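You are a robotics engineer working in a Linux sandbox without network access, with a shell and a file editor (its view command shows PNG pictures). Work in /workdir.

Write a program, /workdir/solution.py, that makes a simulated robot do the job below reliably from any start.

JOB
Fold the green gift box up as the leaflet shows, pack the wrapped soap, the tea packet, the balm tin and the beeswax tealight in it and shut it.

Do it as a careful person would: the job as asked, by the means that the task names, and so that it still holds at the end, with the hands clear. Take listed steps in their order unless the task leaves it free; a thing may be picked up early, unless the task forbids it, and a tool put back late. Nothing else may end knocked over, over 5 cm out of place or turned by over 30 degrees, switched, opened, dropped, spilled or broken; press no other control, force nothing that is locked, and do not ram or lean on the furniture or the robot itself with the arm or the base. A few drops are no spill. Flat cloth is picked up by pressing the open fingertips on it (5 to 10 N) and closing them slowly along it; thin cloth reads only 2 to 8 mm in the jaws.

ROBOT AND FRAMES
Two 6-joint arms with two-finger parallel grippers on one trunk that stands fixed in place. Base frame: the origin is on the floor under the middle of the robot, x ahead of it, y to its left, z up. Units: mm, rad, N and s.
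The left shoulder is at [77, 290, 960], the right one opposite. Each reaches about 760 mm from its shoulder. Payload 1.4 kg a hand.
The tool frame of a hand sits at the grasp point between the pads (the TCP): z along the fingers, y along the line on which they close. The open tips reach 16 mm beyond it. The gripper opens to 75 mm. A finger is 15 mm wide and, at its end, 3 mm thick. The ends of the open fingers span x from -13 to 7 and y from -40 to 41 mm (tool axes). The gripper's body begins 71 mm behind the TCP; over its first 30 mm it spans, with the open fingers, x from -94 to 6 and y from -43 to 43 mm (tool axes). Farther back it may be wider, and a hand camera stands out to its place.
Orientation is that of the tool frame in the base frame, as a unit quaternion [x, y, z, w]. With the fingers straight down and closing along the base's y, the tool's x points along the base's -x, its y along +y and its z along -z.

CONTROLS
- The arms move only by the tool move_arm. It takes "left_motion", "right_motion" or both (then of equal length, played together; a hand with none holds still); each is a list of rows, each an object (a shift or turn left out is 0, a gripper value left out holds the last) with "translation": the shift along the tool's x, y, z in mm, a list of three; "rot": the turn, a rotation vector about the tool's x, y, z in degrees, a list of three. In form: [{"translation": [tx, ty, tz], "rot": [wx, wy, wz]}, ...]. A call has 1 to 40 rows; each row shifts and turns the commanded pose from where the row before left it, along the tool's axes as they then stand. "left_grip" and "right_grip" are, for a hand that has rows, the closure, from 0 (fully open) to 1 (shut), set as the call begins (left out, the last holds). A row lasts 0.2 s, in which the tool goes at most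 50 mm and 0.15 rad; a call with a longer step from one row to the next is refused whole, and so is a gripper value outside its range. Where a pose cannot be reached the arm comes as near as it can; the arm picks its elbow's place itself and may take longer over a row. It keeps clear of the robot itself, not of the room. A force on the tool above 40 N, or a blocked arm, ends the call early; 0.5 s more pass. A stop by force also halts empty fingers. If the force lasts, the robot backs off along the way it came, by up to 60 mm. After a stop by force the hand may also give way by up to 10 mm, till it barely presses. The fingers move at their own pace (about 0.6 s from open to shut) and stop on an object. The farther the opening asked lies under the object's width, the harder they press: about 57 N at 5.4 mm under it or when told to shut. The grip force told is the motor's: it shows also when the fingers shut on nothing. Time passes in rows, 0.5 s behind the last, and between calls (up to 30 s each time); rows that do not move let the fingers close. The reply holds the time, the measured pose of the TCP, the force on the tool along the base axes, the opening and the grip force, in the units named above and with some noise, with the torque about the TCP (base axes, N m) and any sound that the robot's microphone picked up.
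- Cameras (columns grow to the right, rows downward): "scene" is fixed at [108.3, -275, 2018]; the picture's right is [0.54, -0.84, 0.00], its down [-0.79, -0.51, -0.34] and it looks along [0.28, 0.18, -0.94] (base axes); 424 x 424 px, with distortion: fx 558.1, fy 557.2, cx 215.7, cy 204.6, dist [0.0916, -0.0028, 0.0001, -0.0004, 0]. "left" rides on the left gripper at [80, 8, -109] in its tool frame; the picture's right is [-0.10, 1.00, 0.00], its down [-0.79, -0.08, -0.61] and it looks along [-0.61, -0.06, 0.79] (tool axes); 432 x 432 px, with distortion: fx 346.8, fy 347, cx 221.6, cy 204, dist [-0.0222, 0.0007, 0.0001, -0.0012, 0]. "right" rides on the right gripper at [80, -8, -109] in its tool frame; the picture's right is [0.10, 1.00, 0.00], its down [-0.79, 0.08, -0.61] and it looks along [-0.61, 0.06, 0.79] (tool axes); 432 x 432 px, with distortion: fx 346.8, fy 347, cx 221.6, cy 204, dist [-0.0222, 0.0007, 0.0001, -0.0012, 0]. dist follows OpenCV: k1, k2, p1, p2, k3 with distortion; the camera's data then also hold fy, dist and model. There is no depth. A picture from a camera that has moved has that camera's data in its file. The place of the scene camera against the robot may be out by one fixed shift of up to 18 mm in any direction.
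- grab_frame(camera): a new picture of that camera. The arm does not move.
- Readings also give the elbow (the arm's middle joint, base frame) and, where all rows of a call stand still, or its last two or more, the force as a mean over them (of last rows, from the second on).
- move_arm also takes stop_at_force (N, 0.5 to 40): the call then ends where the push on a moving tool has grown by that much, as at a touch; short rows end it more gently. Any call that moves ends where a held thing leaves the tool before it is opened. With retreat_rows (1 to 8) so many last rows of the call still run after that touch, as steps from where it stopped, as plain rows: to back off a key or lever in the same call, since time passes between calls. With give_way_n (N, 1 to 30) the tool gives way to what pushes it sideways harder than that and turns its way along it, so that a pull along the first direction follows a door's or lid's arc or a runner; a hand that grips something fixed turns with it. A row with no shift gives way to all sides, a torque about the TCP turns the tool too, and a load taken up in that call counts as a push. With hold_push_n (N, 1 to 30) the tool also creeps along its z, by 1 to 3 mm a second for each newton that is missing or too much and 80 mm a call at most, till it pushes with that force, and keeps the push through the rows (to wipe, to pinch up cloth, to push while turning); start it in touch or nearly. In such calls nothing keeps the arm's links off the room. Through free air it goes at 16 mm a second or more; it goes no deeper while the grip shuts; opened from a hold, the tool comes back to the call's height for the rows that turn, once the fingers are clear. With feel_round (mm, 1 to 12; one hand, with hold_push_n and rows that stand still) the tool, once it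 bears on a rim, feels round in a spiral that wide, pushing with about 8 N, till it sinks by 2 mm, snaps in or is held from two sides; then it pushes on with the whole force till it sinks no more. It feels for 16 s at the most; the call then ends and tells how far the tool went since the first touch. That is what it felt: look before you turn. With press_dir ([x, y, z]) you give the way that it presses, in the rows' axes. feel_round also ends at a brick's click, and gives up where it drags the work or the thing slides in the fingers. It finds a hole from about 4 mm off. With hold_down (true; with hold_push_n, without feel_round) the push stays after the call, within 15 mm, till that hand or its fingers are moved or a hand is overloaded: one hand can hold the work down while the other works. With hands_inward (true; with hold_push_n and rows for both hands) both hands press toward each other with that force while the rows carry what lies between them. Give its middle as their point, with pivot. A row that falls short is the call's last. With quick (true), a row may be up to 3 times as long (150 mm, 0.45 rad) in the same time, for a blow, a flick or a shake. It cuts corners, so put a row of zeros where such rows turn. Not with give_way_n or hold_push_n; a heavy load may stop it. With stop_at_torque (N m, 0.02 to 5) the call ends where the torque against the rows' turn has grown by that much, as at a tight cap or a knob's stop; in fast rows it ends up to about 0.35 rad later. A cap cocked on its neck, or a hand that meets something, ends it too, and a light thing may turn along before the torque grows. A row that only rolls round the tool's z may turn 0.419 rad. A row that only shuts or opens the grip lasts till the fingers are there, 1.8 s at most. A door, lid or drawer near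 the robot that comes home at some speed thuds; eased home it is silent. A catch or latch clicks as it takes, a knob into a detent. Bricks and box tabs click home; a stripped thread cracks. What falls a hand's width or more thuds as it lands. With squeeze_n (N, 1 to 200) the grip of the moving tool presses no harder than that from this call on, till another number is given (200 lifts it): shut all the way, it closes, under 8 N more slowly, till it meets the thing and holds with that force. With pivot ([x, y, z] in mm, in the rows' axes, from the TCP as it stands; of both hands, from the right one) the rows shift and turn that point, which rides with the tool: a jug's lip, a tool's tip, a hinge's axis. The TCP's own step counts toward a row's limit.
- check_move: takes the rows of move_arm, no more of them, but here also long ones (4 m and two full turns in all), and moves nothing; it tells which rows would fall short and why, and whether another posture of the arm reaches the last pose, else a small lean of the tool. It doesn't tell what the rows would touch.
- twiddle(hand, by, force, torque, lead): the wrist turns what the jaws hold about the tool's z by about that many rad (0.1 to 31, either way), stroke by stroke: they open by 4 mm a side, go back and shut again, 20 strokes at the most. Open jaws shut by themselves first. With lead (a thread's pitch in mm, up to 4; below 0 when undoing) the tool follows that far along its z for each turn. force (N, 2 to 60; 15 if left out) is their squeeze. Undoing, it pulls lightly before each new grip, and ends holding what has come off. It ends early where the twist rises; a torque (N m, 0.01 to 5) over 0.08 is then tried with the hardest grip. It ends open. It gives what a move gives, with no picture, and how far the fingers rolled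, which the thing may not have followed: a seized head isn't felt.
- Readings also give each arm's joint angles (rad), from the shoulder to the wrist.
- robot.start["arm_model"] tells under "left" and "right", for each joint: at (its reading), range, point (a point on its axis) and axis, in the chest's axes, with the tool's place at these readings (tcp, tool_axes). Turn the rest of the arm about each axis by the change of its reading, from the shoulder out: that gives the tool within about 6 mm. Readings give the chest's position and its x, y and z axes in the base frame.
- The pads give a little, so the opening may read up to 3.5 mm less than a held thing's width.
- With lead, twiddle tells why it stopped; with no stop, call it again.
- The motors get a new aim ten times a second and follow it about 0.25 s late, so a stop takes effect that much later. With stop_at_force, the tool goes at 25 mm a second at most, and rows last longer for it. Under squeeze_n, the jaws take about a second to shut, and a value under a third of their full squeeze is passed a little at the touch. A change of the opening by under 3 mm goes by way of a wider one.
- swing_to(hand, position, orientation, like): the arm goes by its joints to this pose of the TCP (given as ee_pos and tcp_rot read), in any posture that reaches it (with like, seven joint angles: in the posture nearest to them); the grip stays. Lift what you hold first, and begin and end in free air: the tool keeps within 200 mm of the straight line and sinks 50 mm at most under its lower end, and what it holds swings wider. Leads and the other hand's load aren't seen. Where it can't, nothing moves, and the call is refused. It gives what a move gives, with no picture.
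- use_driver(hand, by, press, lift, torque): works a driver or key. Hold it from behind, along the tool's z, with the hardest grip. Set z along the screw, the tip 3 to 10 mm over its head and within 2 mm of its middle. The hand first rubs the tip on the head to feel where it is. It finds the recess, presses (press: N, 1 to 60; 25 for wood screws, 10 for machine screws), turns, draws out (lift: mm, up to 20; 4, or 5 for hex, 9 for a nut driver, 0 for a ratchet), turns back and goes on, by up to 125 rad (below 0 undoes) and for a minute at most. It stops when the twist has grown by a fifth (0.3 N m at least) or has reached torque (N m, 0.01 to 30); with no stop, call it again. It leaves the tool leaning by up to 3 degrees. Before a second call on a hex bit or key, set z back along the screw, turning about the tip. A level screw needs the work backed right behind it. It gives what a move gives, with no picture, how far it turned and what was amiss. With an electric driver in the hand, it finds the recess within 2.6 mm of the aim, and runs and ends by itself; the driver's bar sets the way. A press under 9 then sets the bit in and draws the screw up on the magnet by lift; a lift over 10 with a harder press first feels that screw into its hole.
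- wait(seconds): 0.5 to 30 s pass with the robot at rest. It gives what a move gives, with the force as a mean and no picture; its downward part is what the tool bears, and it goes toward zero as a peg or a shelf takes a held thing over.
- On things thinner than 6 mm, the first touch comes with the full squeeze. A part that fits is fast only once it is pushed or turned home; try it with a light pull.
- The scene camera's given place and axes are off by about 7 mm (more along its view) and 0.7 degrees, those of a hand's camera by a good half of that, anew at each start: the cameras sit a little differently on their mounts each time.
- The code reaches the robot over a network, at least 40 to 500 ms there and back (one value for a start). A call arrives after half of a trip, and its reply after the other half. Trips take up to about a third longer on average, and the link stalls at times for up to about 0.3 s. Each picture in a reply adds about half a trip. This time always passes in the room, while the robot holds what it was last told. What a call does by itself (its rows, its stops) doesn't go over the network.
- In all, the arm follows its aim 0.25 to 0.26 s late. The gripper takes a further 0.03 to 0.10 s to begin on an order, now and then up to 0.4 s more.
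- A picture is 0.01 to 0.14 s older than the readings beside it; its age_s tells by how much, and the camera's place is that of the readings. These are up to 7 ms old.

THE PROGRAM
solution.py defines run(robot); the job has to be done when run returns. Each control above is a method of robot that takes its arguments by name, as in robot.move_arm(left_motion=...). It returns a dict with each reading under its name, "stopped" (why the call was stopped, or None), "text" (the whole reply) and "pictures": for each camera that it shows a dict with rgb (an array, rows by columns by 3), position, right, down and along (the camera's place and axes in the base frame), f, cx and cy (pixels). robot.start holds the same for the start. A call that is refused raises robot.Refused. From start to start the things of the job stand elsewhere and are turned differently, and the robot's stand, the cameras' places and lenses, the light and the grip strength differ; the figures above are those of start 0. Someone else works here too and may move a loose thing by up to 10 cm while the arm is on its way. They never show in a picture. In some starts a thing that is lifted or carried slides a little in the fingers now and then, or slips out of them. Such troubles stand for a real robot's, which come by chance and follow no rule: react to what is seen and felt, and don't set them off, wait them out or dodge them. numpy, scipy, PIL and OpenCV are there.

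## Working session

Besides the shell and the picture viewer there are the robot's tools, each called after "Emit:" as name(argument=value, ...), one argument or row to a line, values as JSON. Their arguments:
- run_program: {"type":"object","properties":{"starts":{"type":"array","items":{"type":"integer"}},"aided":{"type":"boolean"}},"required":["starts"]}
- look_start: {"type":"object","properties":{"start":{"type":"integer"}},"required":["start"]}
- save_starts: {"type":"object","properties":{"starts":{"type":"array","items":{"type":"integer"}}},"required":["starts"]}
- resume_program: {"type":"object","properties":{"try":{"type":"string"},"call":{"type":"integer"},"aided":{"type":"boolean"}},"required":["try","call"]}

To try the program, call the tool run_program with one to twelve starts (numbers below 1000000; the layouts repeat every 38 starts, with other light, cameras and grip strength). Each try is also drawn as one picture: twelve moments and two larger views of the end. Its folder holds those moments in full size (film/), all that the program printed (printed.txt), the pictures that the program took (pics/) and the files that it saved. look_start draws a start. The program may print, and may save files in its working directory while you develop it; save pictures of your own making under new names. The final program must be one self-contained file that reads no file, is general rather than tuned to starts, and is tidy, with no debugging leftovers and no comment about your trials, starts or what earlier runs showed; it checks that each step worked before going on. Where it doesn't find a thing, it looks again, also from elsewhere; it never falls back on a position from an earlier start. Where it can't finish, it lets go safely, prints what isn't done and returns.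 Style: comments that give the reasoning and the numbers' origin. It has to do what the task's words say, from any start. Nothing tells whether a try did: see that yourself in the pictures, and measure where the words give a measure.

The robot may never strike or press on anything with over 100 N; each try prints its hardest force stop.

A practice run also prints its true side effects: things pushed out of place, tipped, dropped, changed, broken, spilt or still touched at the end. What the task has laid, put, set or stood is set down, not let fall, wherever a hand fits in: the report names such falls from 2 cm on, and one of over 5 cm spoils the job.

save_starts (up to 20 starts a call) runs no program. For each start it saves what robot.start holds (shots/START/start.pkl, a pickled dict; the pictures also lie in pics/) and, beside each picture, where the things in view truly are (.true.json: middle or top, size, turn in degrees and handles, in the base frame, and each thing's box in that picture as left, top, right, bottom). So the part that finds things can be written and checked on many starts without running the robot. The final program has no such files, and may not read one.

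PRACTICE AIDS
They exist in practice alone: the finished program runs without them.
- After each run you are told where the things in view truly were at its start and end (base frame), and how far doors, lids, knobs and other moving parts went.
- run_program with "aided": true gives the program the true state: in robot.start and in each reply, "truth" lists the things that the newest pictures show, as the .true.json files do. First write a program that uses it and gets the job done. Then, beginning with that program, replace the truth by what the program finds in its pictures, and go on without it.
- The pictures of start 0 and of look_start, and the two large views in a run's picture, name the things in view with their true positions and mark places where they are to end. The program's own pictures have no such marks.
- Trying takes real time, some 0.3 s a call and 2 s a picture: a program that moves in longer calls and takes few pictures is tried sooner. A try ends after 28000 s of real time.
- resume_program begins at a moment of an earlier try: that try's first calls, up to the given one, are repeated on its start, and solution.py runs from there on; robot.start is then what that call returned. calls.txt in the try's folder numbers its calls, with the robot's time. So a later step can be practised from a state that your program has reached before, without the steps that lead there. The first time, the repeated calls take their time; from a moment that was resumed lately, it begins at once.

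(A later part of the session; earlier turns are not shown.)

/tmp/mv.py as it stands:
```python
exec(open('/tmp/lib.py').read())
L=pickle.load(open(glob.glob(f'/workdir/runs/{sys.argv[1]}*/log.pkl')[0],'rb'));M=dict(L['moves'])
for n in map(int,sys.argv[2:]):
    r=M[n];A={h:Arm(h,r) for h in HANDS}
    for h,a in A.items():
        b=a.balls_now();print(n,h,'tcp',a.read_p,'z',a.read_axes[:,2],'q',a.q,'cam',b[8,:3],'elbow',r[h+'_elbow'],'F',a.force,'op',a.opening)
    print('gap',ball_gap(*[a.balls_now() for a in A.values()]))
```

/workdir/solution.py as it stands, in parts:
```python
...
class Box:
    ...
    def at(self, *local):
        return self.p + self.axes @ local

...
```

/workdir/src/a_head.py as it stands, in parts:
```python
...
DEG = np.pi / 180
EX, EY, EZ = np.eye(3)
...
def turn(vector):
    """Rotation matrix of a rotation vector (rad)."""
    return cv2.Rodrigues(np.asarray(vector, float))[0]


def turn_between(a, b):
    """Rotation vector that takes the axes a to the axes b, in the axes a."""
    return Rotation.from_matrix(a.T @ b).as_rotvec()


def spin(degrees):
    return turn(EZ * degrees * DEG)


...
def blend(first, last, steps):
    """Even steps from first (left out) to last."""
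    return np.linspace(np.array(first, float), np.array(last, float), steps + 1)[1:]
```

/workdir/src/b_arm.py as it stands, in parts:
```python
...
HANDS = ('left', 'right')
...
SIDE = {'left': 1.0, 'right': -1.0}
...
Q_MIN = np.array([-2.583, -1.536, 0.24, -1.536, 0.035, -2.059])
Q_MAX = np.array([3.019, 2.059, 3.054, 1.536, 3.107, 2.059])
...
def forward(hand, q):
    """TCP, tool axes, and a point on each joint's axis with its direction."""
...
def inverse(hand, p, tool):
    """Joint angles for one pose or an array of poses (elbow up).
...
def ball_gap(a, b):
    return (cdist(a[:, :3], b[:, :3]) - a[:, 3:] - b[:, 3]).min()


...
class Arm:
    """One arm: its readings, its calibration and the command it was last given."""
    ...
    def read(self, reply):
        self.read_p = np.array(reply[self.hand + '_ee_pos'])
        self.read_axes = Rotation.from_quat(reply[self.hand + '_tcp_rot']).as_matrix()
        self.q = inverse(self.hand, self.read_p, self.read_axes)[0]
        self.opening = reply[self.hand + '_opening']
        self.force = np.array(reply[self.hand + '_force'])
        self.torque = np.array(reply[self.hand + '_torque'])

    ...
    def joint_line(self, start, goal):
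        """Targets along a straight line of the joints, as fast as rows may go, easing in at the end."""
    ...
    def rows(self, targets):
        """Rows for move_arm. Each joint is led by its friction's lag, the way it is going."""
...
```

```bash
cd /workdir; sed -n '7,200p' runs/056_start19/lines.txt | cut -c1-200 | grep -v "rock\|state"
```

```text
38 plan Overfold side+ -40 (None, None, None)
38 best place [ 400. -250.] 0 -1 value 41 of 114 104
38 shift ((14.0), 'left', ((-45, 150, 3.0), 40), ((0, -30, 3.0), 1)) to [ 400. -250.  730.] 0.0
40   confirm 0.56 [-2.3  0.4  0. ] 0.2 57
42   drag 0.48 [-1.4 -1.2] [-1.9 -0.3]
43   drag 0.95 [-2.   5.2] [-1.3  1.5]
44   drag 1.00 [-1.6  2.3] [-1.  -1.1]
48 box 0.79 [ 410. -225.] 3  | off [22.  5.] 0 
48 shift ((14.0), 'left', ((-45, 150, 3.0), 0), ((0, -30, 3.0), 1)) to [ 400. -250.  730.] -3.9968028886505635e-15
50   confirm 0.79 [-0.3 -0.9  0. ] 0.2 88
52   drag 1.00 [1.4 5.6] [-1.6  3.2]
53   drag 1.00 [1.6 5.9] [-1.6  4.8]
54   drag 1.00 [1.8 6.4] [-1.5  4. ]
55   drag 1.00 [1.1 5.7] [-1.4  3.8]
59 box 0.82 [ 404. -248.] 2  | off [22.  4.] 1 
59 plan Overfold side+ -2 ('right', (-35, 1, 15, 4), ((-45, 50, 3.0), 238))
61   confirm 0.82 [-0.8  1.1  0. ] 0.0 57
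68   edge 4.2 lifted [-0.9 10.2] False | side+ 0
74   edge 1.6 lifted [-6.4 10.4] False | side+ 0
80   edge 5.5 lifted [-1.   9.7] False | side+ 0
89 box 0.90 [ 396. -249.] 0 side+ -1 front ear+ -0 back ear+ 0 | off [20.  5.] 0 
89 plan Overfold side+ -1 ('right', (-35, 1, 15, -3), ((-45, 50, 3.0), 238))
91   confirm 0.75 [ 1.2 -0.4  0. ] 0.1 39
96   edge 2.9 lifted [ 5.1 10.2] False | side+ 0
102   edge 4.9 lifted [8.5 9. ] False | side+ 0
108   edge 4.9 lifted [37.5  7.6] False | side+ 10
117 box 0.83 [ 390. -252.] -2 side+ -1 front ear+ -1 back ear+ 0 | off [19.  4.] -0 
117 plan Lever side+ -7 ('right', (0, -1, 0), None)
119   confirm 0.88 [1.3 0.1 0. ] 0.1 78
147 box 0.88 [ 380. -250.] -3 side+ 18 | off [20.  4.] -0 wing-=1
147 plan Overfold side+ -1 ('right', (-35, 1, 0, -3), ((-45, 50, 3.0), 238))
149   confirm 0.44 [0.7 1.2 0. ] 0.0 53
156   push 65 [ 0.7 -2.3 -7.2] | side+ 63
158   push 100 [-3.1 -0.4 -4.7] | side+ 102
160   push 130 [-2.6  0.2 -3.7] | side+ 133
166   push 160 [10.2  1.6  1.6] | side+ 140
171 box 0.87 [ 380. -249.] -3 side+ 82 front ear+ -2 back ear+ -3 | off [20.  5.] 0 
171 plan Overfold side- -9 ('left', (35, -1, 30, 4), ((45, 0, 3.0), 34))
173   confirm 0.83 [-0.8  0.1  0. ] 0.2 133
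179   edge -4.5 lifted [45.5 15.5] True | side- 19
185   push 65 [34.3 -3.8  7.6] | side- 4
187   push 100 [19.3  4.1  2.8] | side- 4
189   push 130 [13.2  8.8 -7.6] | side- 4
195   push 152 [ 0.7  1.3 -3.3] | side- 4
197   travel None gap 16 wanted 35
200 box 0.85 [ 382. -249.] -3 side- 4 front ear- -0 back ear- 1 | off [21.  4.] 1 back ear+=-1
200 plan Overfold side- -14 ('left', (35, -1, 30, 4), ((45, 0, 3.0), 34))
200 best place [ 400. -150.] 15 -1 value 89 of 140 31
200 shift ((14.0), 'left', ((-45, 150, 3.0), 0), ((-45, -30, 3.0), 0)) to [ 400. -150.  730.] 15.000000000000007
202   confirm 0.84 [ 1.5 -0.4  0. ] 0.2 66
204   drag 0.56 [-0.5 -1.5] [3.6 2.4]
205   drag 1.00 [-1.   0.1] [5.6 4.5]
206   drag 1.00 [-0.9 -0.1] [5.4 4.1]
207   drag 1.00 [-0.7 -0.5] [4.9 4. ]
211 box 0.84 [ 394. -175.] 8  | off [22.  5.] 1 back ear+=-1
211 shift ((14.0), 'left', ((45, 225, 3.0), 28), ((-45, -95, 3.0), 0)) to [ 400. -150.  730.] 15.000000000000007
213   confirm 0.83 [-1.6  0.   0. ] 0.1 49
215   drag 1.00 [-0.7  3.2] [3.6 1.9]
219 box 0.83 [ 398. -156.] 13  | off [21.  4.] 0 back ear+=-1
219 plan Overfold side- -2 ('left', (-35, -1, 30, -10), ((45, -50, 3.0), 34))
221   confirm 0.69 [-2.   0.6  0. ] 0.3 96
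222   right hand out of reach, approached as far as the arm can: row 3 (row 3: the arm would meet the other arm; short by 10.0 mm and 0.0 rad)
225   left hand out of reach, approached as far as the arm can: row 3 (row 3: the arm would meet the other arm; short by 9.0 mm and 0.0 rad)
227   travel None gap 18 wanted 35
230 box 0.83 [ 397. -155.] 13 side- 2 front ear- -1 back ear- 2 | off [20.  5.] 0 back ear+=-1
230 plan Lever side- -2 ('left', (35, -1, 25), None)
232   confirm 0.75 [-1.4  1.   0. ] 0.3 122
260 box 0.75 [ 385. -157.] 13 side- 20 | off [20.  4.] 0 top=0 back ear+=-1
260 plan Overfold side- -4 ('right', (35, -1, -15, -3), ((45, 50, 3.0), 222))
262   confirm 0.67 [-0.2  1.6  0. ] -0.1 47
269   push 65 [ 4.9 -0.8 -0.1] | side- 74
270   push 100 [ 0.  -0.8 -1.8] | side- 99
272   push 130 [-5.   0.5 -4.5] | side- 126
278   push 160 [-5.4  0.1 -3.1] | side- 159
283 box 0.90 [ 385. -156.] 13 side- 91 front ear- -40 back ear- -40 | off [20.  4.] 0 top=0 lid=-0 back ear+=-1
283 plan FoldEar front ear+ 11 ('right', (1, 24, 10), ((0, 170, 3.0), 54))
285   confirm 0.77 [0.4 1.  0. ] 0.2 194
290   pinched 2.3 | front ear+ 10
297   swung | front ear+ 151 side+ 88
303 box 0.85 [ 386. -155.] 14 side+ 83 front ear+ 84 | off [19.  5.] -0 
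303 plan FoldEar front ear- 6 ('right', (-1, 0, -30), ((0, 220, 3.0), 34))
305   confirm 0.85 [ 0.3 -0.4  0. ] 0.1 102
313   pinched 1.8 | front ear- -29
320   swung | front ear- 151 side- 89
326 box 0.87 [ 385. -155.] 13 side- 88 front ear- 83 | off [20.  5.] 0 back ear+=-1
326 plan FoldEar back ear+ 4 ('right', (1, 0, -30), ((0, 220, 3.0), 54))
327   right hand out of reach, approached as far as the arm can: row 15 (row 15: the arm would meet the other arm; short by 15.0 mm and 0.087 rad)
333 box 0.75 [ 384. -155.] 13 side+ 82 back ear+ -1 | off [19.  5.] 0 
333 plan FoldEar back ear+ 3 ('right', (1, 0, 10), ((0, 220, 3.0), 114))
333   travel None gap -19 wanted 33
333   travel right gap -27 wanted 33
336   confirm 0.78 [ 1.4 -0.4  0. ] -0.0 58
337   left hand out of reach, approached as far as the arm can: row 2 (row 2: the arm would meet the other arm; short by 9.0 mm and 0.0 rad)
342 box 0.80 [ 384. -155.] 13 side+ 83 back ear+ -1 | off [19.  5.] 0 
342 plan FoldEar back ear+ 1 ('right', (1, 0, 25), ((0, 220, 3.0), 173))
344   confirm 0.74 [1.5 0.1 0. ] -0.1 48
353   pinched 1.9 | back ear+ 19
360   swung | back ear+ 166 side+ 92
363   travel None gap 7 wanted 35
363   travel left gap -27 wanted 35
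366 box 0.85 [ 408. -160.] 16 side+ 83 back ear+ 86 | off [19.  4.] -0 
366 plan FoldEar back ear- 6 ('right', (-1, -12, -30), ((0, 220, 3.0), 49))
369   confirm 0.74 [ 1.6 -1.   0. ] -0.1 85
376   pinched 2.1 | back ear- -31
382   swung | back ear- 161 side- 87
388 box 0.88 [ 408. -160.] 16 side- 88 back ear- 93 | off [20.  5.] 1 
388 end side+ 83 side- 89 front ear+ 84 front ear- 84 back ear+ 84 back ear- 91 cpu 153
```

```bash
cd /workdir; for d in runs/05[2-6]_*; do echo $d $(stat -c %y $d/solution.py | cut -c12-19) $(stat -c %y $d/log.pkl | cut -c12-19) $(stat -c %y $d/film.png | cut -c12-19) $(tail -1 $d/calls.txt); done; for d in runs/0[34]*; do echo $d $(stat -c %y $d/solution.py | cut -c12-19) $(stat -c %y $d/film.png | cut -c12-19) $(tail -1 $d/calls.txt); done; ls -l --time-style=full-iso runs/056_start19/pics | awk '{print $7,$9}' | sed -n '2p;20p;60p;100p'; nproc; ps aux --sort=-%cpu | head -5
```

```text
runs/052_start19 05:28:42 05:33:10 00:00:00 588 1112.3 s grab_frame
runs/053_start19 05:37:31 05:41:41 00:00:00 587 1112.7 s grab_frame
runs/054_start24 05:48:44 05:52:15 00:00:00 40 138.4 s move_arm
runs/054_start25 05:49:36 05:52:49 00:00:00 41 137.5 s move_arm
runs/054_start28 05:48:46 05:52:09 00:00:00 41 135.0 s move_arm
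runs/054_start29 05:48:46 05:52:00 00:00:00 42 128.1 s move_arm
runs/054_start3 05:49:37 05:53:05 00:00:00 41 153.5 s move_arm
runs/054_start30 05:48:46 05:52:19 00:00:00 41 145.3 s move_arm
runs/054_start33 05:49:33 05:52:46 00:00:00 41 131.5 s move_arm
runs/054_start35 05:49:38 05:52:57 00:00:00 40 141.6 s move_arm
runs/055_start19 06:43:47 06:48:31 00:00:00 84 178.8 s move_arm
runs/056_start19 06:54:08 07:20:33 00:00:00 388 896.9 s grab_frame
runs/030_start19 02:21:08 00:00:00 332 623.9 s grab_frame
runs/031_start19 02:35:09 00:00:00 476 867.5 s grab_frame
runs/032_start19 02:49:54 00:00:00 54 91.0 s move_arm
runs/033_start19 02:55:18 00:00:00 290 572.3 s grab_frame
runs/034_start19 03:03:03 00:00:00 304 590.0 s grab_frame
runs/035_start19 03:10:12 00:00:00 391 764.6 s grab_frame
runs/036_start19 03:21:02 00:00:00 357 689.6 s grab_frame
runs/037_start19 03:33:44 00:00:00 389 745.9 s grab_frame
runs/038_start19 03:41:57 00:00:00 395 744.4 s move_arm
runs/039_start19 03:48:44 00:00:00 487 932.1 s grab_frame
runs/040_start19 04:04:30 00:00:00 499 948.8 s grab_frame
runs/041_start19 04:23:50 00:00:00 429 829.5 s move_arm
runs/042_start19 04:26:02 00:00:00 513 975.7 s grab_frame
runs/043_start19 04:32:44 00:00:00 541 1027.3 s grab_frame
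runs/044_start19 04:43:09 00:00:00 569 1084.6 s move_arm
runs/045_start19 04:55:15 00:00:00 532 1015.8 s grab_frame
runs/046_start19 04:58:22 00:00:00 537 1027.8 s grab_frame
runs/047_start19 05:01:58 00:00:00 580 1102.6 s grab_frame
runs/048_start19 05:07:40 00:00:00 567 1077.1 s move_arm
runs/049_start19 05:13:48 00:00:00 535 1028.3 s grab_frame
00:00:00.000000000 000_left.json
00:00:00.000000000 013_left.json
00:00:00.000000000 080_right.json
00:00:00.000000000 256_right.json
2
USER       PID %CPU %MEM    VSZ   RSS TTY      STAT START   TIME COMMAND
agent     9296  6.5  0.0   5944  3260 ?        S    07:22   0:00 bash /dev/fd/3
root      8938  0.4  0.0      0     0 ?        I    06:42   0:10 [kdamond.0]
root         1  0.3  0.3  68444 13916 ?        S<Ll Dec21   1:45 /process_api --firecracker-init --addr 0.0.0.0:2024 --max-ws-buffer-size 32768 --block-local-connections --log-vsock-port 5002 --control-vsock-port 5001 --listen-vsock-port 2024 --tcp-readiness-only --auth-required
```

```bash
cd /workdir; sed -n 1,120p dev/skills.py | grep -n "def overfold" -A62; grep -h "edge\|lift\|overfold\|pair" runs/02[5-9]_*/printed.txt runs/03[0-2]_*/printed.txt | cut -c1-200 | head -50
```

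```text
64:def overfold(b,name,end=146):
65-    B=b.box;L=LEN[name[:4]];c,u,_=B.crease(name);k=np.cross(u,EZ);t0=bend(B,name);r=L-11;V=YIELD[name[:4]]/L;H=max(6.5,V/.7+1)
66-    kin=('front','top','inner') if name in('top','front') else (name,)
67-    def tip(th,dep):
68-        if th<=90: return np.array([L*np.cos(th*D)+1,L*np.sin(th*D)-dep])
69-        return r*np.array([np.cos((th-2.5)*D),np.sin((th-2.5)*D)])
70-    def W(v,o,F=None):
71-        e,sg,lean,tilt=o;R=straddle(u,sg,lean,tilt)
72-        return tipat(c+k*e+u*v[0]+EZ*v[1],R,[corner(straddle(u,sg,lean,0)),-sg*2,16],F)
73-    dep=min(11,L*np.sin(t0*D)-1);pre=tip(t0,dep)+[14,1];ths=[t0,max(t0,60),min(100,end),end]
74-    work=[(abs(lean)*.1+abs(e)*.04+abs(tilt+5)*.2,[W(pre+[0,50],o),W(pre,o)]+[W(tip(t,dep),o) for t in ths[1:]],o) for e in spots(name) for sg in(1,-1) for lean in(0,15,-15,30,-30) for tilt in((-20,-10,-3,6) if t0>7 else (-10,-3,4,10)) for o in[(e,sg,lean,tilt)]]
75-    def aside(o,ts):
76-        w=c+k*o[0]+u*L-ts;return 60*np.maximum(0,np.abs(w@k)/(w@u)-.12)
77-    h,o,t,R=pair(b,work,0,hold_points(B,name),B.cloud(kin),np.vstack([B.bent({name:t}).cloud() for t in ths]),aside);A=b.arm[h]
78-    def where():
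79-        p,R=A.pose();v=p+R@W(pre,o,EZ)[3]-c;return np.array([v@u,v[2]])
80-    def say(tag): print('  %d'%b.n,tag,'tip',where(),b.angs(*kin),b.T().get('green gift box',{}).get('centre'))
81-    w=c+k*o[0]+u*L-t;u2=u+k*(w@k)/(w@u)
82-    rad=lambda th:u2*np.cos(th*D)+EZ*np.sin(th*D);tan=lambda th:rad(th+90)
83-    press(b,OTHER[h],t,R);b.travel(h,*W(pre+[0,50],o),g=1);b.grab(h);b.go(h,*W(pre+[0,4],o),step=12);b.settle(h,W(pre+[0,3],o),2.5)
84-    if t0<7:
85-        top=55 if name=='top' else 40
86-        for attempt in range(3):
87-            b.play(h,[W([L+10,z],o) for z in(1,-1,-3)]+[W([L+x,-1.5],o,-EZ*4-u2*f) for x,f in((10,0),(7,1),(4,2),(1,2),(1,4),(1,H),(1,H))]);x=where()[0];say('edge')
88-            up=lambda th:W(tip(th,1.5)+[x-L-1,0],o,-rad(th)*H+tan(th)*V*min(1,th/12))
89-            b.play(h,[up(th) for th in np.arange(0,top+1,4.)]+[up(top)]);v=where()-[x-L-1,0];say('lift');ok=abs(np.linalg.norm(v)-L)<6
90-            b.play(h,[W(tip(top,1.5)+[x-L-1,0],o,tan(top)*V*f-rad(top)*H*f*f) for f in(.6,.3,0)]+[W(tip(top,1.5)+[dx,0],o) for dx in(10,22)]+b.line(h,*W([L+12,3],o),10,W(tip(top,1.5)+[22,0],o)))
91-            b.settle(h,W([L+12,2],o),2);say('back')
92-            if ok: break
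93-        t0=13;dep=L*np.sin(t0*D)-1
94-    push=lambda th:W(tip(th,dep),o,tan(th)*V*min(1,(th-t0)/20)-rad(th)*4.5*np.clip((85-th)/45,0,1))
95-    th=t0;b.play(h,b.line(h,*W(tip(t0,dep),o),step=5)+[W(tip(t0,dep),o,-u*f) for f in(1.5,3,4.5,4.5)]);say('touch')
96-    for goal in(40,65,100,130,end):
97-        if goal<=th or goal>end: continue
98-        b.play(h,[push(x) for x in np.linspace(th,goal,2+int((goal-th)/7))[1:]]);th=goal
99-        if th>70: b.settle(h,push(th),1.5 if th==end else 4,5 if th==end else 1)
100-        say('aim %s'%tip(th,dep))
101-    A.bias[:]=0;b.play(h,[W(tip(x,dep),o,tan(x)*V*max(0,1-(end-x)/50)) for x in np.arange(end-5,end-70,-10)]+[W(tip(end-70,dep)+[8,z],o) for z in(20,45)]);unpress(b,OTHER[h])
102-def ear_pose(B,name,al,o,z=0):
103-    """pinch on an ear that stands at al; o: camera side, lean in the ear's plane, lean of the side wall"""
104-    sg,lean,inw,first=o;side='side'+name[-1];sx=1 if name[-1]=='+' else -1;sy=-1 if name[0]=='f' else 1
105-    lim=np.degrees(np.arcsin(min(1,2.5/max(59*np.sin(max(al,0)*D),1))))
106-    R,t=B.bent({side:90+min(inw,lim),name:al}).frame(name)
107-    up=np.array([sx,0,0.]);out=np.array([0,sy,0.]);zt=-(up*np.cos(lean*D)+out*np.sin(lean*D))
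108-    T=Rz(sx*sy*max(first-al,0)*D)@R@tool_R(zt,out*sg);p=t+R@(np.array([sx*116,sy*(65.7+(45 if sg>0 else 36)),1.5]))
109-    return tipat(p-T[:,2]*z,T)
110-def ear(b,name,end=150):
111-    B=b.box;side='side'+name[-1];a0=B.ang[name];als=np.linspace(a0,end,6)
112-    work=[(abs(ln)*.1+abs(inw+2)*.2+max(first-a0,0)*.1,[ear_pose(B,name,a0,o,50)]+[ear_pose(B,name,a,o) for a in als]+[ear_pose(B,name,85,o,50)],o) for sg in(1,-1) for ln in(0,12,24,36,-12,-24) for inw in(-2,) for first in(-30,10,25) for o in[(sg,ln,inw,first)]]
113-    h,o,t,R=pair(b,work,20,hold_points(B,name),B.cloud([name]),np.vstack([B.bent({name:a}).cloud() for a in als]));A=b.arm[h];W=lambda a,z=0:ear_pose(B,name,a,o,z)
114-    press(b,OTHER[h],t,R);b.travel(h,*W(a0,50),g=.4);b.grab(h);b.settle(h,W(a0,35),3);b.go(h,*W(a0),step=10);b.settle(h,W(a0),2)
115-    b.play(h,[W(a0)]*4,1,squeeze_n=40);print('  %d pinched'%b.n,A.op,b.angs(name,side));al=a0
116-    for goal in(45,90,end):
117-        if goal<al+10: continue
118-        b.play(h,[W(a) for a in np.linspace(al,goal,2+int((goal-al)/6))[1:]]);al=goal;b.settle(h,W(al),3,2 if al==end else 1)
119-        print('  %d'%b.n,goal,(A.pose()[0]-W(al)[0])@B.R,'op',A.op,'M',A.M[2],b.angs(name,side))
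120-    b.grab(h);A.bias[:]=0;b.play(h,[W(a) for a in np.arange(end-6,87,-6)]);b.play(h,[W(88)]*3+[W(88,z) for z in(10,25,45,60)],.7,squeeze_n=200);unpress(b,OTHER[h])
pair right [17.1 15.5 20.3] (0, 1, 0, 0) [ 0. 95.  3.] pitch 38
pair right [14.9 20.6 23.8] (35, 1, 0, 8) [-45.  50.   3.] pitch 25
pair right [ 9.4  9.7 11.6] (0, -1, -15, 0) [ 0. 50.  3.] pitch 25
pair right [19.  29.7 33.2] (0, 8, 0) [ -0. 170.   3.] pitch 10
pair right [26.7 25.4 37.9] (0, 0, 0) [-0. 95.  3.] pitch 10
pair right [12.3 15.  18.7] (0, 16, 15) [  0. 220.   3.] pitch 38
pair right [23.1 15.5 23.3] (0, 16, -15) [ -0. 220.   3.] pitch 38
pair right [14.7 24.5 26.4] (1, 24, -2, -30) [ -0. 170.   3.] pitch 10
pair right [ 9.5 29.1 46. ] (-1, 0, -2, -30) [ -0. 170.   3.] pitch 10
pair right [ 5.1 24.6  6.3] (1, 0, -2, -30) [ -0. 220.   3.] pitch 10
pair right [ 7.9 25.8  7.5] (-1, -12, -2, -30) [  0. 220.   3.] pitch 25
pair right [14.7 24.6 72.1] (0, -1, 30, -10) [ 0. 95.  3.] pitch 10
pair right [10.  20.1 18. ] (-1, 25) [ 0. 95.  3.] pitch 25
pair right [17.3 13.6 13.8] (0, -1, 30, -20) [-0. 20.  3.] pitch 25
pair right [12.9 10.2 11. ] (0, -1, 0, -10) [-0. 20.  3.] pitch 38
pair right [10.4 10.5  7.1] (-1, 25) [ 0. 60.  3.] pitch 38
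```

```bash
cd /workdir; grep "rock" runs/056_start19/lines.txt | cut -c1-100 | paste - - - - - | column -t -s$'\t' | cut -c1-260; awk '{t=$2-p; p=$2; printf "%s:%s%.1f ", $1, ($4=="grab_frame"?"g":""), t}' runs/056_start19/calls.txt | fold -w 240
```

```text
1:7.0 2:g0.3 3:g0.4 4:3.4 5:g0.2 6:g0.5 7:2.9 8:g0.2 9:g0.5 10:2.6 11:g0.2 12:g0.5 13:6.5 14:8.9 15:g0.3 16:6.9 17:g0.3 18:5.1 19:g0.2 20:3.3 21:g0.3 22:7.0 23:g0.3 24:5.7 25:g0.2 26:3.0 27:3.6 28:g0.3 29:7.3 30:g0.3 31:5.5 32:g0.3 33:2.9 3
4:g0.3 35:5.3 36:g0.3 37:5.0 38:g0.3 39:34.7 40:g0.3 41:3.2 42:2.8 43:2.8 44:1.0 45:2.2 46:5.0 47:g0.3 48:g0.4 49:7.2 50:g0.2 51:3.3 52:2.0 53:1.3 54:1.4 55:1.4 56:2.2 57:5.0 58:g0.3 59:g0.4 60:5.6 61:g0.3 62:3.6 63:1.6 64:1.1 65:1.2 66:1.2
 67:2.8 68:3.2 69:2.4 70:1.4 71:1.1 72:1.2 73:2.8 74:3.3 75:2.4 76:1.2 77:1.1 78:1.2 79:2.8 80:3.3 81:2.4 82:1.1 83:1.2 84:1.2 85:2.0 86:2.0 87:3.8 88:g0.3 89:g0.4 90:6.0 91:g0.3 92:3.6 93:1.6 94:1.1 95:2.9 96:3.2 97:2.4 98:1.2 99:1.1 100:1
.2 101:2.8 102:3.2 103:2.4 104:1.2 105:1.1 106:1.2 107:2.8 108:3.2 109:2.4 110:1.2 111:1.3 112:1.1 113:2.0 114:2.1 115:3.9 116:g0.2 117:g0.5 118:10.6 119:g0.2 120:1.8 121:1.2 122:2.8 123:1.4 124:1.4 125:1.3 126:2.4 127:1.4 128:2.0 129:1.4 1
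30:1.3 131:3.1 132:1.4 133:2.2 134:2.4 135:1.4 136:2.8 137:1.4 138:2.4 139:1.6 140:1.4 141:2.8 142:1.4 143:2.2 144:9.2 145:1.3 146:g0.3 147:g0.4 148:5.9 149:g0.3 150:3.6 151:1.5 152:1.2 153:1.2 154:1.2 155:1.3 156:3.0 157:2.0 158:1.2 159:1.
9 160:1.2 161:1.8 162:1.2 163:1.3 164:1.2 165:1.1 166:1.2 167:2.6 168:2.2 169:4.4 170:g0.3 171:g0.4 172:7.1 173:g0.2 174:3.7 175:1.5 176:1.2 177:1.2 178:2.8 179:3.2 180:2.3 181:1.3 182:1.2 183:1.2 184:1.4 185:3.2 186:2.1 187:1.1 188:1.8 189
:1.2 190:1.6 191:1.2 192:1.1 193:1.2 194:1.2 195:1.1 196:2.6 197:2.2 198:7.8 199:g0.3 200:g0.4 201:32.7 202:g0.3 203:3.3 204:2.8 205:2.4 206:1.4 207:1.3 208:2.2 209:6.7 210:g0.3 211:g0.4 212:8.9 213:g0.3 214:3.3 215:2.0 216:2.2 217:6.7 218:
g0.2 219:g0.4 220:5.8 221:g0.2 222:1.7 223:1.0 224:2.0 225:1.4 226:1.0 227:1.0 228:8.0 229:g0.3 230:g0.4 231:5.7 232:g0.3 233:1.8 234:1.2 235:1.2 236:1.1 237:2.8 238:1.7 239:1.3 240:2.7 241:1.7 242:2.0 243:1.7 244:1.3 245:3.4 246:1.4 247:2.
5 248:1.4 249:1.4 250:2.8 251:1.4 252:2.3 253:1.7 254:1.3 255:2.8 256:1.4 257:2.2 258:4.0 259:g0.3 260:g0.4 261:6.2 262:g0.2 263:3.6 264:1.6 265:1.2 266:1.2 267:1.2 268:1.4 269:2.9 270:2.0 271:1.8 272:1.2 273:1.9 274:1.2 275:1.2 276:1.2 277
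:1.2 278:1.2 279:2.6 280:2.2 281:4.0 282:g0.3 283:g0.4 284:6.4 285:g0.3 286:3.7 287:1.1 288:1.6 289:1.2 290:2.8 291:2.3 292:1.2 293:2.4 294:1.2 295:3.0 296:1.2 297:1.2 298:2.8 299:2.2 300:2.2 301:7.2 302:g0.3 303:g0.4 304:5.7 305:g0.2 306:3
.6 307:1.2 308:1.2 309:1.6 310:1.2 311:1.1 312:1.2 313:2.8 314:3.6 315:1.2 316:2.4 317:1.2 318:2.9 319:1.2 320:1.2 321:2.8 322:2.2 323:2.2 324:4.2 325:g0.3 326:g0.4 327:5.8 328:1.0 329:2.3 330:2.0 331:6.7 332:g0.3 333:g0.4 334:10.7 335:2.0 
336:g0.3 337:1.4 338:2.3 339:2.0 340:6.7 341:g0.2 342:g0.5 343:6.7 344:g0.3 345:3.6 346:1.4 347:1.1 348:1.2 349:1.6 350:1.1 351:1.2 352:1.2 353:3.0 354:2.4 355:1.1 356:2.5 357:1.2 358:3.5 359:1.3 360:1.1 361:3.8 362:2.2 363:2.2 364:8.1 365:
g0.2 366:g0.5 367:10.8 368:1.2 369:g0.3 370:3.6 371:1.1 372:1.2 373:1.6 374:1.2 375:1.2 376:2.9 377:3.9 378:1.1 379:2.4 380:3.4 381:1.2 382:1.2 383:3.2 384:2.1 385:2.3 386:2.7 387:g0.3 388:g0.5 bash: column: command not found
```

```bash
cd /workdir; python3 /tmp/mv.py 056 67 68 95 96 178 179 221 222 327 337 | cut -c1-220; ls runs/056_start19/film
```

```text
67 left tcp [ 337.4 -180.6  737.1] z [ 0.42 -0.19 -0.89] q [ 1.21  1.2   1.02  0.57  1.9  -0.94] cam [336.07 -92.22 835.92] elbow [155.7, 50.1, 1055.4] F [ 0.8  2.7 11.1] op 0.0
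67 right tcp [ 520.2 -205.3  742.9] z [-0.01  0.28 -0.96] q [0.01 1.05 1.29 0.81 1.29 1.47] cam [ 503.04 -159.96  864.87] elbow [309.1, -296.1, 1090.5] F [ 8.6 -0.1  2.7] op 0.0
gap 114.02858616160358
68 left tcp [ 334.9 -181.3  737.5] z [ 0.41 -0.19 -0.89] q [ 1.21  1.2   1.02  0.57  1.9  -0.94] cam [334.19 -93.09 836.47] elbow [154.7, 50.6, 1055.0] F [-0.2  2.9 11.4] op 0.0
68 right tcp [ 471.8 -208.1  758.8] z [-0.18  0.27 -0.95] q [0.01 0.99 1.35 0.99 1.3  1.46] cam [ 477.96 -161.39  881.52] elbow [297.8, -295.3, 1106.3] F [ 6.2 -0.4 -2.7] op 0.0
gap 83.90073628210774
95 left tcp [ 335.  -182.2  737. ] z [ 0.4  -0.21 -0.89] q [ 1.2   1.19  1.05  0.54  1.88 -0.95] cam [336.49 -92.08 834.37] elbow [155.8, 53.0, 1059.1] F [-0.6  0.1 12. ] op 0.0
95 right tcp [ 514.6 -211.2  745.5] z [-0.12  0.24 -0.96] q [0.01 1.12 1.12 1.01 1.32 1.48] cam [ 512.82 -161.36  866.57] elbow [318.5, -298.1, 1070.7] F [ 9.8 -1.4  3.6] op 0.0
gap 117.98115192904024
96 left tcp [ 334.1 -182.6  737.1] z [ 0.4  -0.21 -0.89] q [ 1.21  1.19  1.05  0.54  1.88 -0.94] cam [335.59 -92.48 834.48] elbow [155.8, 53.0, 1059.1] F [ 0.4 -2.5 11.5] op 0.0
96 right tcp [ 472.2 -213.2  760.4] z [-0.25  0.22 -0.94] q [0.01 1.05 1.22 1.12 1.34 1.48] cam [ 487.82 -161.04  879.87] elbow [307.7, -297.7, 1091.8] F [ 4.9 -0.5 -2.3] op 0.0
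gap 90.40420180204151
178 left tcp [ 240.7 -193.7  740.7] z [-0.12 -0.46 -0.88] q [ 1.16  1.04  1.25  0.45  1.27 -0.38] cam [260.69 -71.01 795.03] elbow [160.2, 74.3, 1094.6] F [-9.5  8.3  4.6] op 0.0
178 right tcp [ 399.7 -251.6  749.7] z [-0.26 -0.02 -0.97] q [0.02 0.81 1.7  0.9  1.58 1.54] cam [ 416.08 -170.32  853.65] elbow [271.1, -295.2, 1145.9] F [ 1.5 -0.5 16.2] op 0.0
gap 54.27892481205093
179 left tcp [ 246.2 -194.3  759.1] z [-0.14 -0.44 -0.89] q [ 1.14  1.04  1.18  0.56  1.25 -0.39] cam [267.95 -72.83 814.69] elbow [160.1, 75.7, 1095.2] F [-9.3  2.2 -4.7] op 0.0
179 right tcp [ 400.2 -251.7  749.8] z [-0.26 -0.02 -0.97] q [0.02 0.81 1.7  0.9  1.58 1.54] cam [ 416.28 -170.43  853.8 ] elbow [268.0, -299.2, 1140.6] F [ 2.1  0.6 17.1] op 0.0
gap 48.93313726854157
00_0s.png
01_34s.png
02_64s.png
03_133s.png
04_168s.png
05_217s.png
06_274s.png
07_344s.png
08_434s.png
09_614s.png
10_758s.png
11_897s.pngTraceback (most recent call last):
  File "/tmp/mv.py", line 4, in <module>
    r=M[n];A={h:Arm(h,r) for h in HANDS}
      ~^^^
KeyError: 221
```

```bash
cd /workdir; grep "rock" runs/056_start19/lines.txt | sed 's/  */ /g; s/ | side.//; s/rock //' | tr '\n' ';' | fold -w 240; echo; python3 /tmp/mv.py 056 220 222 225 327 335 337 | cut -c1-220
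```

```text
123 -2 op 74.9 0;124 -2 op 66.6 1;125 -2 op 66.5 2;126 22 op 59.6 10;127 22 op 74.5 10;128 -2 op 75.0 10;129 -2 op 62.8 10;130 -2 op 63.0 11;131 28 op 45.7 17;132 28 op 73.8 17;133 -2 op 74.9 13;134 -2 op 47.7 12;135 -2 op 45.9 14;136 28 op
 44.9 44;137 28 op 74.3 18;138 -2 op 74.8 15;139 -2 op 58.2 14;140 -2 op 45.6 14;141 28 op 44.8 45;142 28 op 74.0 19;238 -3 op 62.5 6;239 -3 op 58.0 6;240 22 op 49.4 35;241 22 op 73.7 12;242 -3 op 74.2 12;243 -3 op 52.6 12;244 -3 op 45.7 12
;245 28 op 44.9 44;246 28 op 74.0 17;247 -3 op 74.6 15;248 -3 op 59.7 15;249 -3 op 44.8 15;250 28 op 44.6 47;251 28 op 74.0 19;252 -3 op 74.8 17;253 -3 op 54.3 17;254 -3 op 44.7 18;255 28 op 44.1 49;256 28 op 74.0 21;
220 left tcp [ 246.4 -211.   792.8] z [ 0.23 -0.41 -0.88] q [ 1.26  0.95  1.21  0.5   1.66 -0.15] cam [218.74 -91.72 850.64] elbow [133.0, 76.7, 1115.4] F [-2.6  7.8  1.3] op 0.0
220 right tcp [ 425.7 -197.9  803.3] z [-0.28 -0.07 -0.96] q [0.17 0.87 1.35 1.22 1.59 1.4 ] cam [ 422.67 -117.57  908.56] elbow [277.3, -263.4, 1130.2] F [-5.  -0.5  1.2] op 0.0
gap 93.86821074576639
222 left tcp [ 246.9 -212.3  793.1] z [ 0.23 -0.41 -0.88] q [ 1.26  0.96  1.2   0.5   1.66 -0.16] cam [219.69 -92.83 850.76] elbow [135.5, 75.5, 1111.3] F [-1.5  7.8  1.4] op 0.0
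222 right tcp [ 426.1 -198.   775.4] z [-0.26 -0.07 -0.96] q [0.17 0.9  1.39 1.12 1.59 1.4 ] cam [ 420.86 -117.9   880.75] elbow [285.7, -262.1, 1120.1] F [ 1.2 -0.2  1.8] op 0.0
gap 96.57257249968308
225 left tcp [ 245.  -201.8  811.3] z [ 0.23 -0.4  -0.89] q [ 1.26  0.9   1.24  0.54  1.66 -0.16] cam [218.15 -83.38 870.76] elbow [129.1, 83.6, 1124.3] F [ 2.2 -4.5 -1.3] op 0.0
225 right tcp [ 431.1 -199.6  808.3] z [-0.26 -0.06 -0.96] q [0.16 0.86 1.33 1.22 1.59 1.4 ] cam [ 427.2  -119.83  913.92] elbow [277.9, -264.5, 1130.6] F [ 0.5  0.3 -2.6] op 0.0
gap 97.89037366149029
327 left tcp [318.9  68.8 788.8] z [ 0.05 -0.09 -0.99] q [0.58 0.48 2.05 0.52 1.52 1.36] cam [250.61  28.87 896.85] elbow [180.3, 218.3, 1191.7] F [ 3.3 -1.9 -1.3] op 0.0
327 right tcp [416.7 -57.6 836. ] z [-0.15 -0.03 -0.99] q [0.48 0.83 1.24 1.22 1.53 1.67] cam [396.55  16.86 943.12] elbow [252.6, -199.7, 1140.5] F [-7.6 -4.   0.1] op 45.0
gap 57.60265394365203
335 left tcp [321.   68.6 792.8] z [ 0.17 -0.2  -0.97] q [0.57 0.38 2.23 0.28 1.5  1.37] cam [239.71  39.13 895.65] elbow [160.1, 236.0, 1206.2] F [ 2.6 -2.4 -1.3] op 0.0
335 right tcp [418.5 -36.3 829.9] z [-0.12 -0.06 -0.99] q [0.53 0.91 1.11 1.25 1.56 1.59] cam [385.74  36.5  934.83] elbow [252.0, -181.7, 1125.5] F [-7.6 -4.7 -0.2] op 45.1
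gap 41.07056851812668
337 left tcp [319.2  69.8 774. ] z [ 0.16 -0.19 -0.97] q [0.57 0.44 2.24 0.22 1.5  1.37] cam [239.12  39.43 877.53] elbow [172.1, 230.4, 1199.1] F [ 0.  -0.9  2.9] op 0.0
337 right tcp [420.2 -36.1 829.8] z [-0.12 -0.07 -0.99] q [0.53 0.92 1.1  1.26 1.57 1.58] cam [386.34  36.73 934.36] elbow [259.6, -183.5, 1119.0] F [-6.9 -4.5 -0.4] op 45.1
gap 57.53307363934729
```

```bash
cd /workdir; cat > /tmp/probe.py <<'E'
def run(robot):
    A={h:Arm(h,robot.start) for h in HANDS};rng=np.random.default_rng(int(abs(robot.start['left_ee_pos'][0]*1000+robot.start['right_ee_pos'][1]*10)))
    def down(lean,toward,roll): return spin(toward) @ turn(EY * (180 - lean) * DEG) @ spin(roll)
    home={h:inverse(h,np.array([290,330*SIDE[h],960.]),down(5,0,0))[0] for h in HANDS}
    op=0 if rng.random()<.6 else 75
    k={h+'_motion':A[h].rows(A[h].joint_line(A[h].aim,home[h])) for h in HANDS};n=max(map(len,k.values()))
    robot.move_arm(**{a:b+[{'translation':[0,0,0],'rot':[0,0,0]}]*(n-len(b)) for a,b in k.items()},left_grip=1-op/75,right_grip=1-op/75)
    q0={h:A[h].command for h in HANDS}
    def balls(h,q):
        p,t,pts,_=forward(h,q);b=A[h].balls(p,t,pts,op)
        return np.vstack([b,np.c_[np.linspace(pts[1],pts[2],6),[40]*6]])
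    def sample(h,c,body):
        while True:
            p=(np.array([rng.uniform(60,260),SIDE[h]*rng.uniform(-150,450),rng.uniform(735,1000)]) if body else np.r_[c+rng.normal(0,55,2),735+rng.exponential(45)])
            q,reach=inverse(h,p,down(rng.uniform(0,65),rng.uniform(0,360),rng.uniform(0,360)))[:2]
            if reach>.05 and (q>Q_MIN+.06).all() and (q<Q_MAX-.06).all(): return q
    D=[];t0=time.time()
    while len(D)<260 and time.time()-t0<270:
        body=rng.random()<.25;c=np.array([rng.uniform(260,520),rng.uniform(-250,250)])
        q1={h:sample(h,c+[0,rng.uniform(0,60)*SIDE[h]],False) for h in HANDS}
        if body:
            h=HANDS[rng.integers(2)];q1=dict(q0);q1[h]=sample(h,c,True);fs=np.r_[blend(0,.4,6),blend(.4,1,34)];at=lambda h,f:q0[h]+(q1[h]-q0[h])*f
        else:
            # one arm gets there first, or both together
            lead={h:rng.choice([1,1,1.6]) for h in HANDS};at=lambda h,f:q0[h]+(q1[h]-q0[h])*min(1,f*lead[h])
            F=np.linspace(0,1,31);g=np.array([ball_gap(balls('left',at('left',f)),balls('right',at('right',f))) for f in F])
            if g.min()>70: continue
            a=F[max(1,np.argmax(g<130)-1)];b=F[np.argmax(g<-15)] if g.min()<-15 else 1;fs=np.r_[blend(0,a,8),blend(a,b,32)]
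        Q={h:[at(h,f) for f in fs] for h in HANDS};k={}
        for h in HANDS:
            p0,t0_=forward(h,q0[h])[:2];rows=[]
            for q in Q[h]:
                p,t=forward(h,q)[:2];rows.append({'translation':(t0_.T@(p-p0)).tolist(),'rot':(turn_between(t0_,t)/DEG).tolist()});p0,t0_=p,t
            k[h+'_motion']=rows
        try: text=robot.check_move(**k)['text']
        except robot.Refused as e: text='refused '+str(e)
        D.append((op,body,np.array([Q[h] for h in HANDS]),text))
    pickle.dump(D,open('probe.pkl','wb'));print(len(D))
E
cat src/a_head.py src/b_arm.py /tmp/probe.py > solution.py; cat > /tmp/t.py <<'E'
import os;os.chdir('/tmp');exec(open('/workdir/solution.py').read())
class R:
    start=pickle.load(open('/workdir/shots/19/start.pkl','rb'));Refused=KeyError
    def move_arm(s,**k): pass
    def check_move(s,**k): return {'text':''}
t=time.time();run(R());print(time.time()-t)
E
python3 /tmp/t.py; (while true; do free -m | awk '/Mem/{print strftime("%H:%M:%S"),$3,$7}'; sleep 20; done > /tmp/mem.log 2>&1 &)
```

```text
260
18.46400547027588
```

Emit:
run_program(
  starts=[0,1,2,3,4,5,6,7,8,9,10,12],
  aided=true,
)

```text
start 0: the program ran to its end; ended at 110 s after 243 calls; force stops 0; side effects: none; picture: runs/057_start0/film.png
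truly, at the start (base frame, mm): green gift box middle [480.0, -285.0, 731.0], turned 0.0 degrees; wrapped soap middle [619.0, 116.0, 739.0], turned 119.0 degrees; green gift box inside top [480.0, -283.0, 733.0], turned 0.0 degrees; tea packet middle [498.0, 197.0, 739.0], turned -25.0 degrees; balm tin middle [387.0, 161.0, 739.0], turned -88.0 degrees; beeswax tealight middle [537.0, 82.0, 738.0], turned -22.0 degrees; green gift box left back ear middle [368.0, -193.0, 731.0], turned to 0.0 degrees (shut 90.0, open 0.0); green gift box left lid wing middle [378.0, -101.0, 731.0], turned to 0.0 degrees (shut 90.0, open 0.0); green gift box left side middle [368.0, -286.0, 731.0], turned to -0.0 degrees (shut 90.0, open 0.0); green gift box lid flap middle [477.0, -19.0, 731.0], turned to 0.0 degrees (shut 90.0, open 0.0); mould tube middle [452.0, 370.0, 772.0], turned -90.0 degrees; green gift box back wall middle [479.0, -191.0, 731.0], turned to -0.0 degrees (shut 90.0, open 0.0); green gift box lid middle [478.0, -103.0, 731.0], turned to -0.0 degrees (shut 90.0, open 0.0); green gift box left front ear middle [369.0, -381.0, 731.0], turned to -0.0 degrees (shut 90.0, open 0.0); mould tube middle [537.0, 370.0, 772.0], turned -90.0 degrees; mould tube middle [452.0, 445.0, 772.0], turned -90.0 degrees
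truly, at the end (base frame, mm): green gift box middle [480.0, -285.0, 731.0], turned 0.0 degrees; wrapped soap middle [619.0, 116.0, 739.0], turned 119.0 degrees; green gift box inside top [480.0, -283.0, 733.0], turned 0.0 degrees; tea packet middle [498.0, 197.0, 739.0], turned -25.0 degrees; balm tin middle [387.0, 161.0, 739.0], turned -88.0 degrees; beeswax tealight middle [537.0, 82.0, 738.0], turned -22.0 degrees; green gift box left side middle [368.0, -286.0, 731.0], turned to -0.0 degrees (shut 90.0, open 0.0); green gift box left front ear middle [369.0, -381.0, 731.0], turned to -0.0 degrees (shut 90.0, open 0.0); mould tube middle [452.0, 370.0, 772.0], turned -90.0 degrees; mould tube middle [452.0, 445.0, 772.0], turned -90.0 degrees; green gift box left back ear middle [368.0, -193.0, 731.0], turned to 0.0 degrees (shut 90.0, open 0.0); green gift box front wall middle [480.0, -379.0, 731.0], turned to -0.0 degrees (shut 90.0, open 0.0); green gift box wall top middle [481.0, -407.0, 731.0], turned to -0.0 degrees (shut 90.0, open 0.0); mould tube middle [537.0, 370.0, 772.0], turned -90.0 degrees; green gift box inner wall middle [481.0, -434.0, 731.0], turned to -0.0 degrees (shut 90.0, open 0.0); green gift box back wall middle [479.0, -191.0, 731.0], turned to -0.0 degrees (shut 90.0, open 0.0)
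truly, parts that move: green gift box left back ear turns from 90 (shut) to 0 (open) degrees: 0 at the start, 0 to 0 on the way, 0 at the end; green gift box left lid wing turns from 90 (shut) to 0 (open) degrees: 0 at the start, 0 to 0 on the way, 0 at the end; green gift box left side turns from 90 (shut) to 0 (open) degrees: -0 at the start, -0 to -0 on the way, -0 at the end; green gift box lid flap turns from 90 (shut) to 0 (open) degrees: 0 at the start, 0 to 0 on the way, 0 at the end; green gift box back wall turns from 90 (shut) to 0 (open) degrees: -0 at the start, -0 to -0 on the way, -0 at the end; green gift box lid turns from 90 (shut) to 0 (open) degrees: -0 at the start, -0 to -0 on the way, -0 at the end; green gift box left front ear turns from 90 (shut) to 0 (open) degrees: -0 at the start, -0 to -0 on the way, -0 at the end; green gift box front wall turns from 90 (shut) to 0 (open) degrees: -0 at the start, -0 to -0 on the way, -0 at the end
242

start 1: the program ran to its end; ended at 64 s after 261 calls; force stops 0; side effects: none; picture: runs/057_start1/film.png
truly, at the start (base frame, mm): green gift box middle [502.0, -274.0, 731.0], turned 8.0 degrees; wrapped soap middle [524.0, 108.0, 739.0], turned -61.0 degrees; green gift box inside top [502.0, -272.0, 733.0], turned 8.0 degrees; tea packet middle [604.0, 319.0, 739.0], turned -101.0 degrees; balm tin middle [389.0, 166.0, 739.0], turned -170.0 degrees; beeswax tealight middle [610.0, 92.0, 738.0], turned -51.0 degrees; mould tube middle [452.0, 495.0, 772.0], turned -90.0 degrees; mould tube middle [452.0, 420.0, 772.0], turned -90.0 degrees; green gift box left back ear middle [380.0, -196.0, 731.0], turned to 0.0 degrees (shut 90.0, open 0.0); green gift box left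 side middle [392.0, -288.0, 731.0], turned to 0.0 degrees (shut 90.0, open 0.0); green gift box left lid wing middle [378.0, -103.0, 731.0], turned to 0.0 degrees (shut 90.0, open 0.0); mould tube middle [537.0, 495.0, 772.0], turned -90.0 degrees; green gift box back wall middle [490.0, -181.0, 731.0], turned to -0.0 degrees (shut 90.0, open 0.0); mould tube middle [537.0, 420.0, 772.0], turned -90.0 degrees; pouring pan middle [422.0, 700.0, 737.0], turned -90.0 degrees; green gift box lid middle [478.0, -93.0, 731.0], turned to -0.0 degrees (shut 90.0, open 0.0)
truly, at the end (base frame, mm): green gift box middle [502.0, -274.0, 731.0], turned 8.0 degrees; wrapped soap middle [524.0, 108.0, 739.0], turned -61.0 degrees; green gift box inside top [502.0, -272.0, 733.0], turned 8.0 degrees; tea packet middle [604.0, 319.0, 739.0], turned -101.0 degrees; balm tin middle [389.0, 166.0, 739.0], turned -170.0 degrees; beeswax tealight middle [610.0, 92.0, 738.0], turned -51.0 degrees; green gift box left side middle [392.0, -288.0, 731.0], turned to 0.0 degrees (shut 90.0, open 0.0); green gift box left front ear middle [405.0, -383.0, 731.0], turned to -0.0 degrees (shut 90.0, open 0.0); mould tube middle [452.0, 420.0, 772.0], turned -90.0 degrees; green gift box left back ear middle [380.0, -196.0, 731.0], turned to 0.0 degrees (shut 90.0, open 0.0); mould tube middle [452.0, 495.0, 772.0], turned -90.0 degrees; green gift box front wall middle [515.0, -367.0, 731.0], turned to -0.0 degrees (shut 90.0, open 0.0); mould tube middle [537.0, 420.0, 772.0], turned -90.0 degrees; green gift box wall top middle [518.0, -394.0, 731.0], turned to -0.0 degrees (shut 90.0, open 0.0); green gift box left lid wing middle [378.0, -103.0, 731.0], turned to 0.0 degrees (shut 90.0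, open 0.0); green gift box back wall middle [490.0, -181.0, 731.0], turned to -0.0 degrees (shut 90.0, open 0.0)
truly, parts that move: green gift box left back ear turns from 90 (shut) to 0 (open) degrees: 0 at the start, 0 to 0 on the way, 0 at the end; green gift box left side turns from 90 (shut) to 0 (open) degrees: 0 at the start, 0 to 0 on the way, 0 at the end; green gift box left lid wing turns from 90 (shut) to 0 (open) degrees: 0 at the start, 0 to 0 on the way, 0 at the end; green gift box back wall turns from 90 (shut) to 0 (open) degrees: -0 at the start, -0 to -0 on the way, -0 at the end; green gift box lid turns from 90 (shut) to 0 (open) degrees: -0 at the start, -0 to -0 on the way, -0 at the end; green gift box left front ear turns from 90 (shut) to 0 (open) degrees: -0 at the start, -0 to -0 on the way, -0 at the end; green gift box front wall turns from 90 (shut) to 0 (open) degrees: -0 at the start, -0 to -0 on the way, -0 at the end; green gift box wall top turns from 90 (shut) to 0 (open) degrees: -0 at the start, -0 to -0 on the way, -0 at the end
260

start 2: the program ran to its end; ended at 77 s after 261 calls; force stops 0; side effects: none; picture: runs/057_start2/film.png
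truly, at the start (base frame, mm): green gift box middle [429.0, -217.0, 731.0], turned -3.0 degrees; wrapped soap middle [378.0, 251.0, 739.0], turned -36.0 degrees; green gift box inside top [429.0, -215.0, 733.0], turned -3.0 degrees; tea packet middle [524.0, 181.0, 739.0], turned -124.0 degrees; balm tin middle [382.0, 125.0, 739.0], turned 4.0 degrees; beeswax tealight middle [482.0, 306.0, 738.0], turned 180.0 degrees; green gift box left back ear middle [324.0, -117.0, 731.0], turned to 0.0 degrees (shut 90.0, open 0.0); green gift box left lid wing middle [340.0, -26.0, 731.0], turned to 0.0 degrees (shut 90.0, open 0.0); green gift box left side middle [318.0, -210.0, 731.0], turned to -0.0 degrees (shut 90.0, open 0.0); green gift box back wall middle [435.0, -123.0, 731.0], turned to -0.0 degrees (shut 90.0, open 0.0); green gift box lid middle [440.0, -35.0, 731.0], turned to -0.0 degrees (shut 90.0, open 0.0); mould tube middle [402.0, 495.0, 772.0], turned -90.0 degrees; mould tube middle [402.0, 420.0, 772.0], turned -90.0 degrees; green gift box left front ear middle [313.0, -305.0, 731.0], turned to -0.0 degrees (shut 90.0, open 0.0); green gift box lid flap middle [445.0, 49.0, 731.0], turned to 0.0 degrees (shut 90.0, open 0.0); green gift box right back ear middle [546.0, -131.0, 731.0], turned to 0.0 degrees (shut 90.0, open 0.0)
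truly, at the end (base frame, mm): green gift box middle [429.0, -217.0, 731.0], turned -3.0 degrees; wrapped soap middle [378.0, 251.0, 739.0], turned -36.0 degrees; green gift box inside top [429.0, -215.0, 733.0], turned -3.0 degrees; tea packet middle [524.0, 181.0, 739.0], turned -124.0 degrees; balm tin middle [382.0, 125.0, 739.0], turned 4.0 degrees; beeswax tealight middle [482.0, 306.0, 738.0], turned 180.0 degrees; green gift box left front ear middle [313.0, -305.0, 731.0], turned to -0.0 degrees (shut 90.0, open 0.0); mould tube middle [402.0, 420.0, 772.0], turned -90.0 degrees; green gift box left side middle [318.0, -210.0, 731.0], turned to -0.0 degrees (shut 90.0, open 0.0); green gift box wall top middle [422.0, -338.0, 731.0], turned to -0.0 degrees (shut 90.0, open 0.0); green gift box inner wall middle [420.0, -366.0, 731.0], turned to -0.0 degrees (shut 90.0, open 0.0); green gift box front wall middle [424.0, -311.0, 731.0], turned to -0.0 degrees (shut 90.0, open 0.0); mould tube middle [402.0, 495.0, 772.0], turned -90.0 degrees; mould tube middle [487.0, 420.0, 772.0], turned -90.0 degrees; green gift box left back ear middle [324.0, -117.0, 731.0], turned to 0.0 degrees (shut 90.0, open 0.0); mould tube middle [487.0, 495.0, 772.0], turned -90.0 degrees
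truly, parts that move: green gift box left back ear turns from 90 (shut) to 0 (open) degrees: 0 at the start, 0 to 0 on the way, 0 at the end; green gift box left lid wing turns from 90 (shut) to 0 (open) degrees: 0 at the start, 0 to 0 on the way, 0 at the end; green gift box left side turns from 90 (shut) to 0 (open) degrees: -0 at the start, -0 to -0 on the way, -0 at the end; green gift box back wall turns from 90 (shut) to 0 (open) degrees: -0 at the start, -0 to -0 on the way, -0 at the end; green gift box lid turns from 90 (shut) to 0 (open) degrees: -0 at the start, -0 to -0 on the way, -0 at the end; green gift box left front ear turns from 90 (shut) to 0 (open) degrees: -0 at the start, -0 to -0 on the way, -0 at the end; green gift box lid flap turns from 90 (shut) to 0 (open) degrees: 0 at the start, 0 to 0 on the way, 0 at the end; green gift box right back ear turns from 90 (shut) to 0 (open) degrees: 0 at the start, 0 to 0 on the way, 0 at the end
260

start 3: the program ran to its end; ended at 104 s after 236 calls; force stops 0; side effects: none; picture: runs/057_start3/film.png
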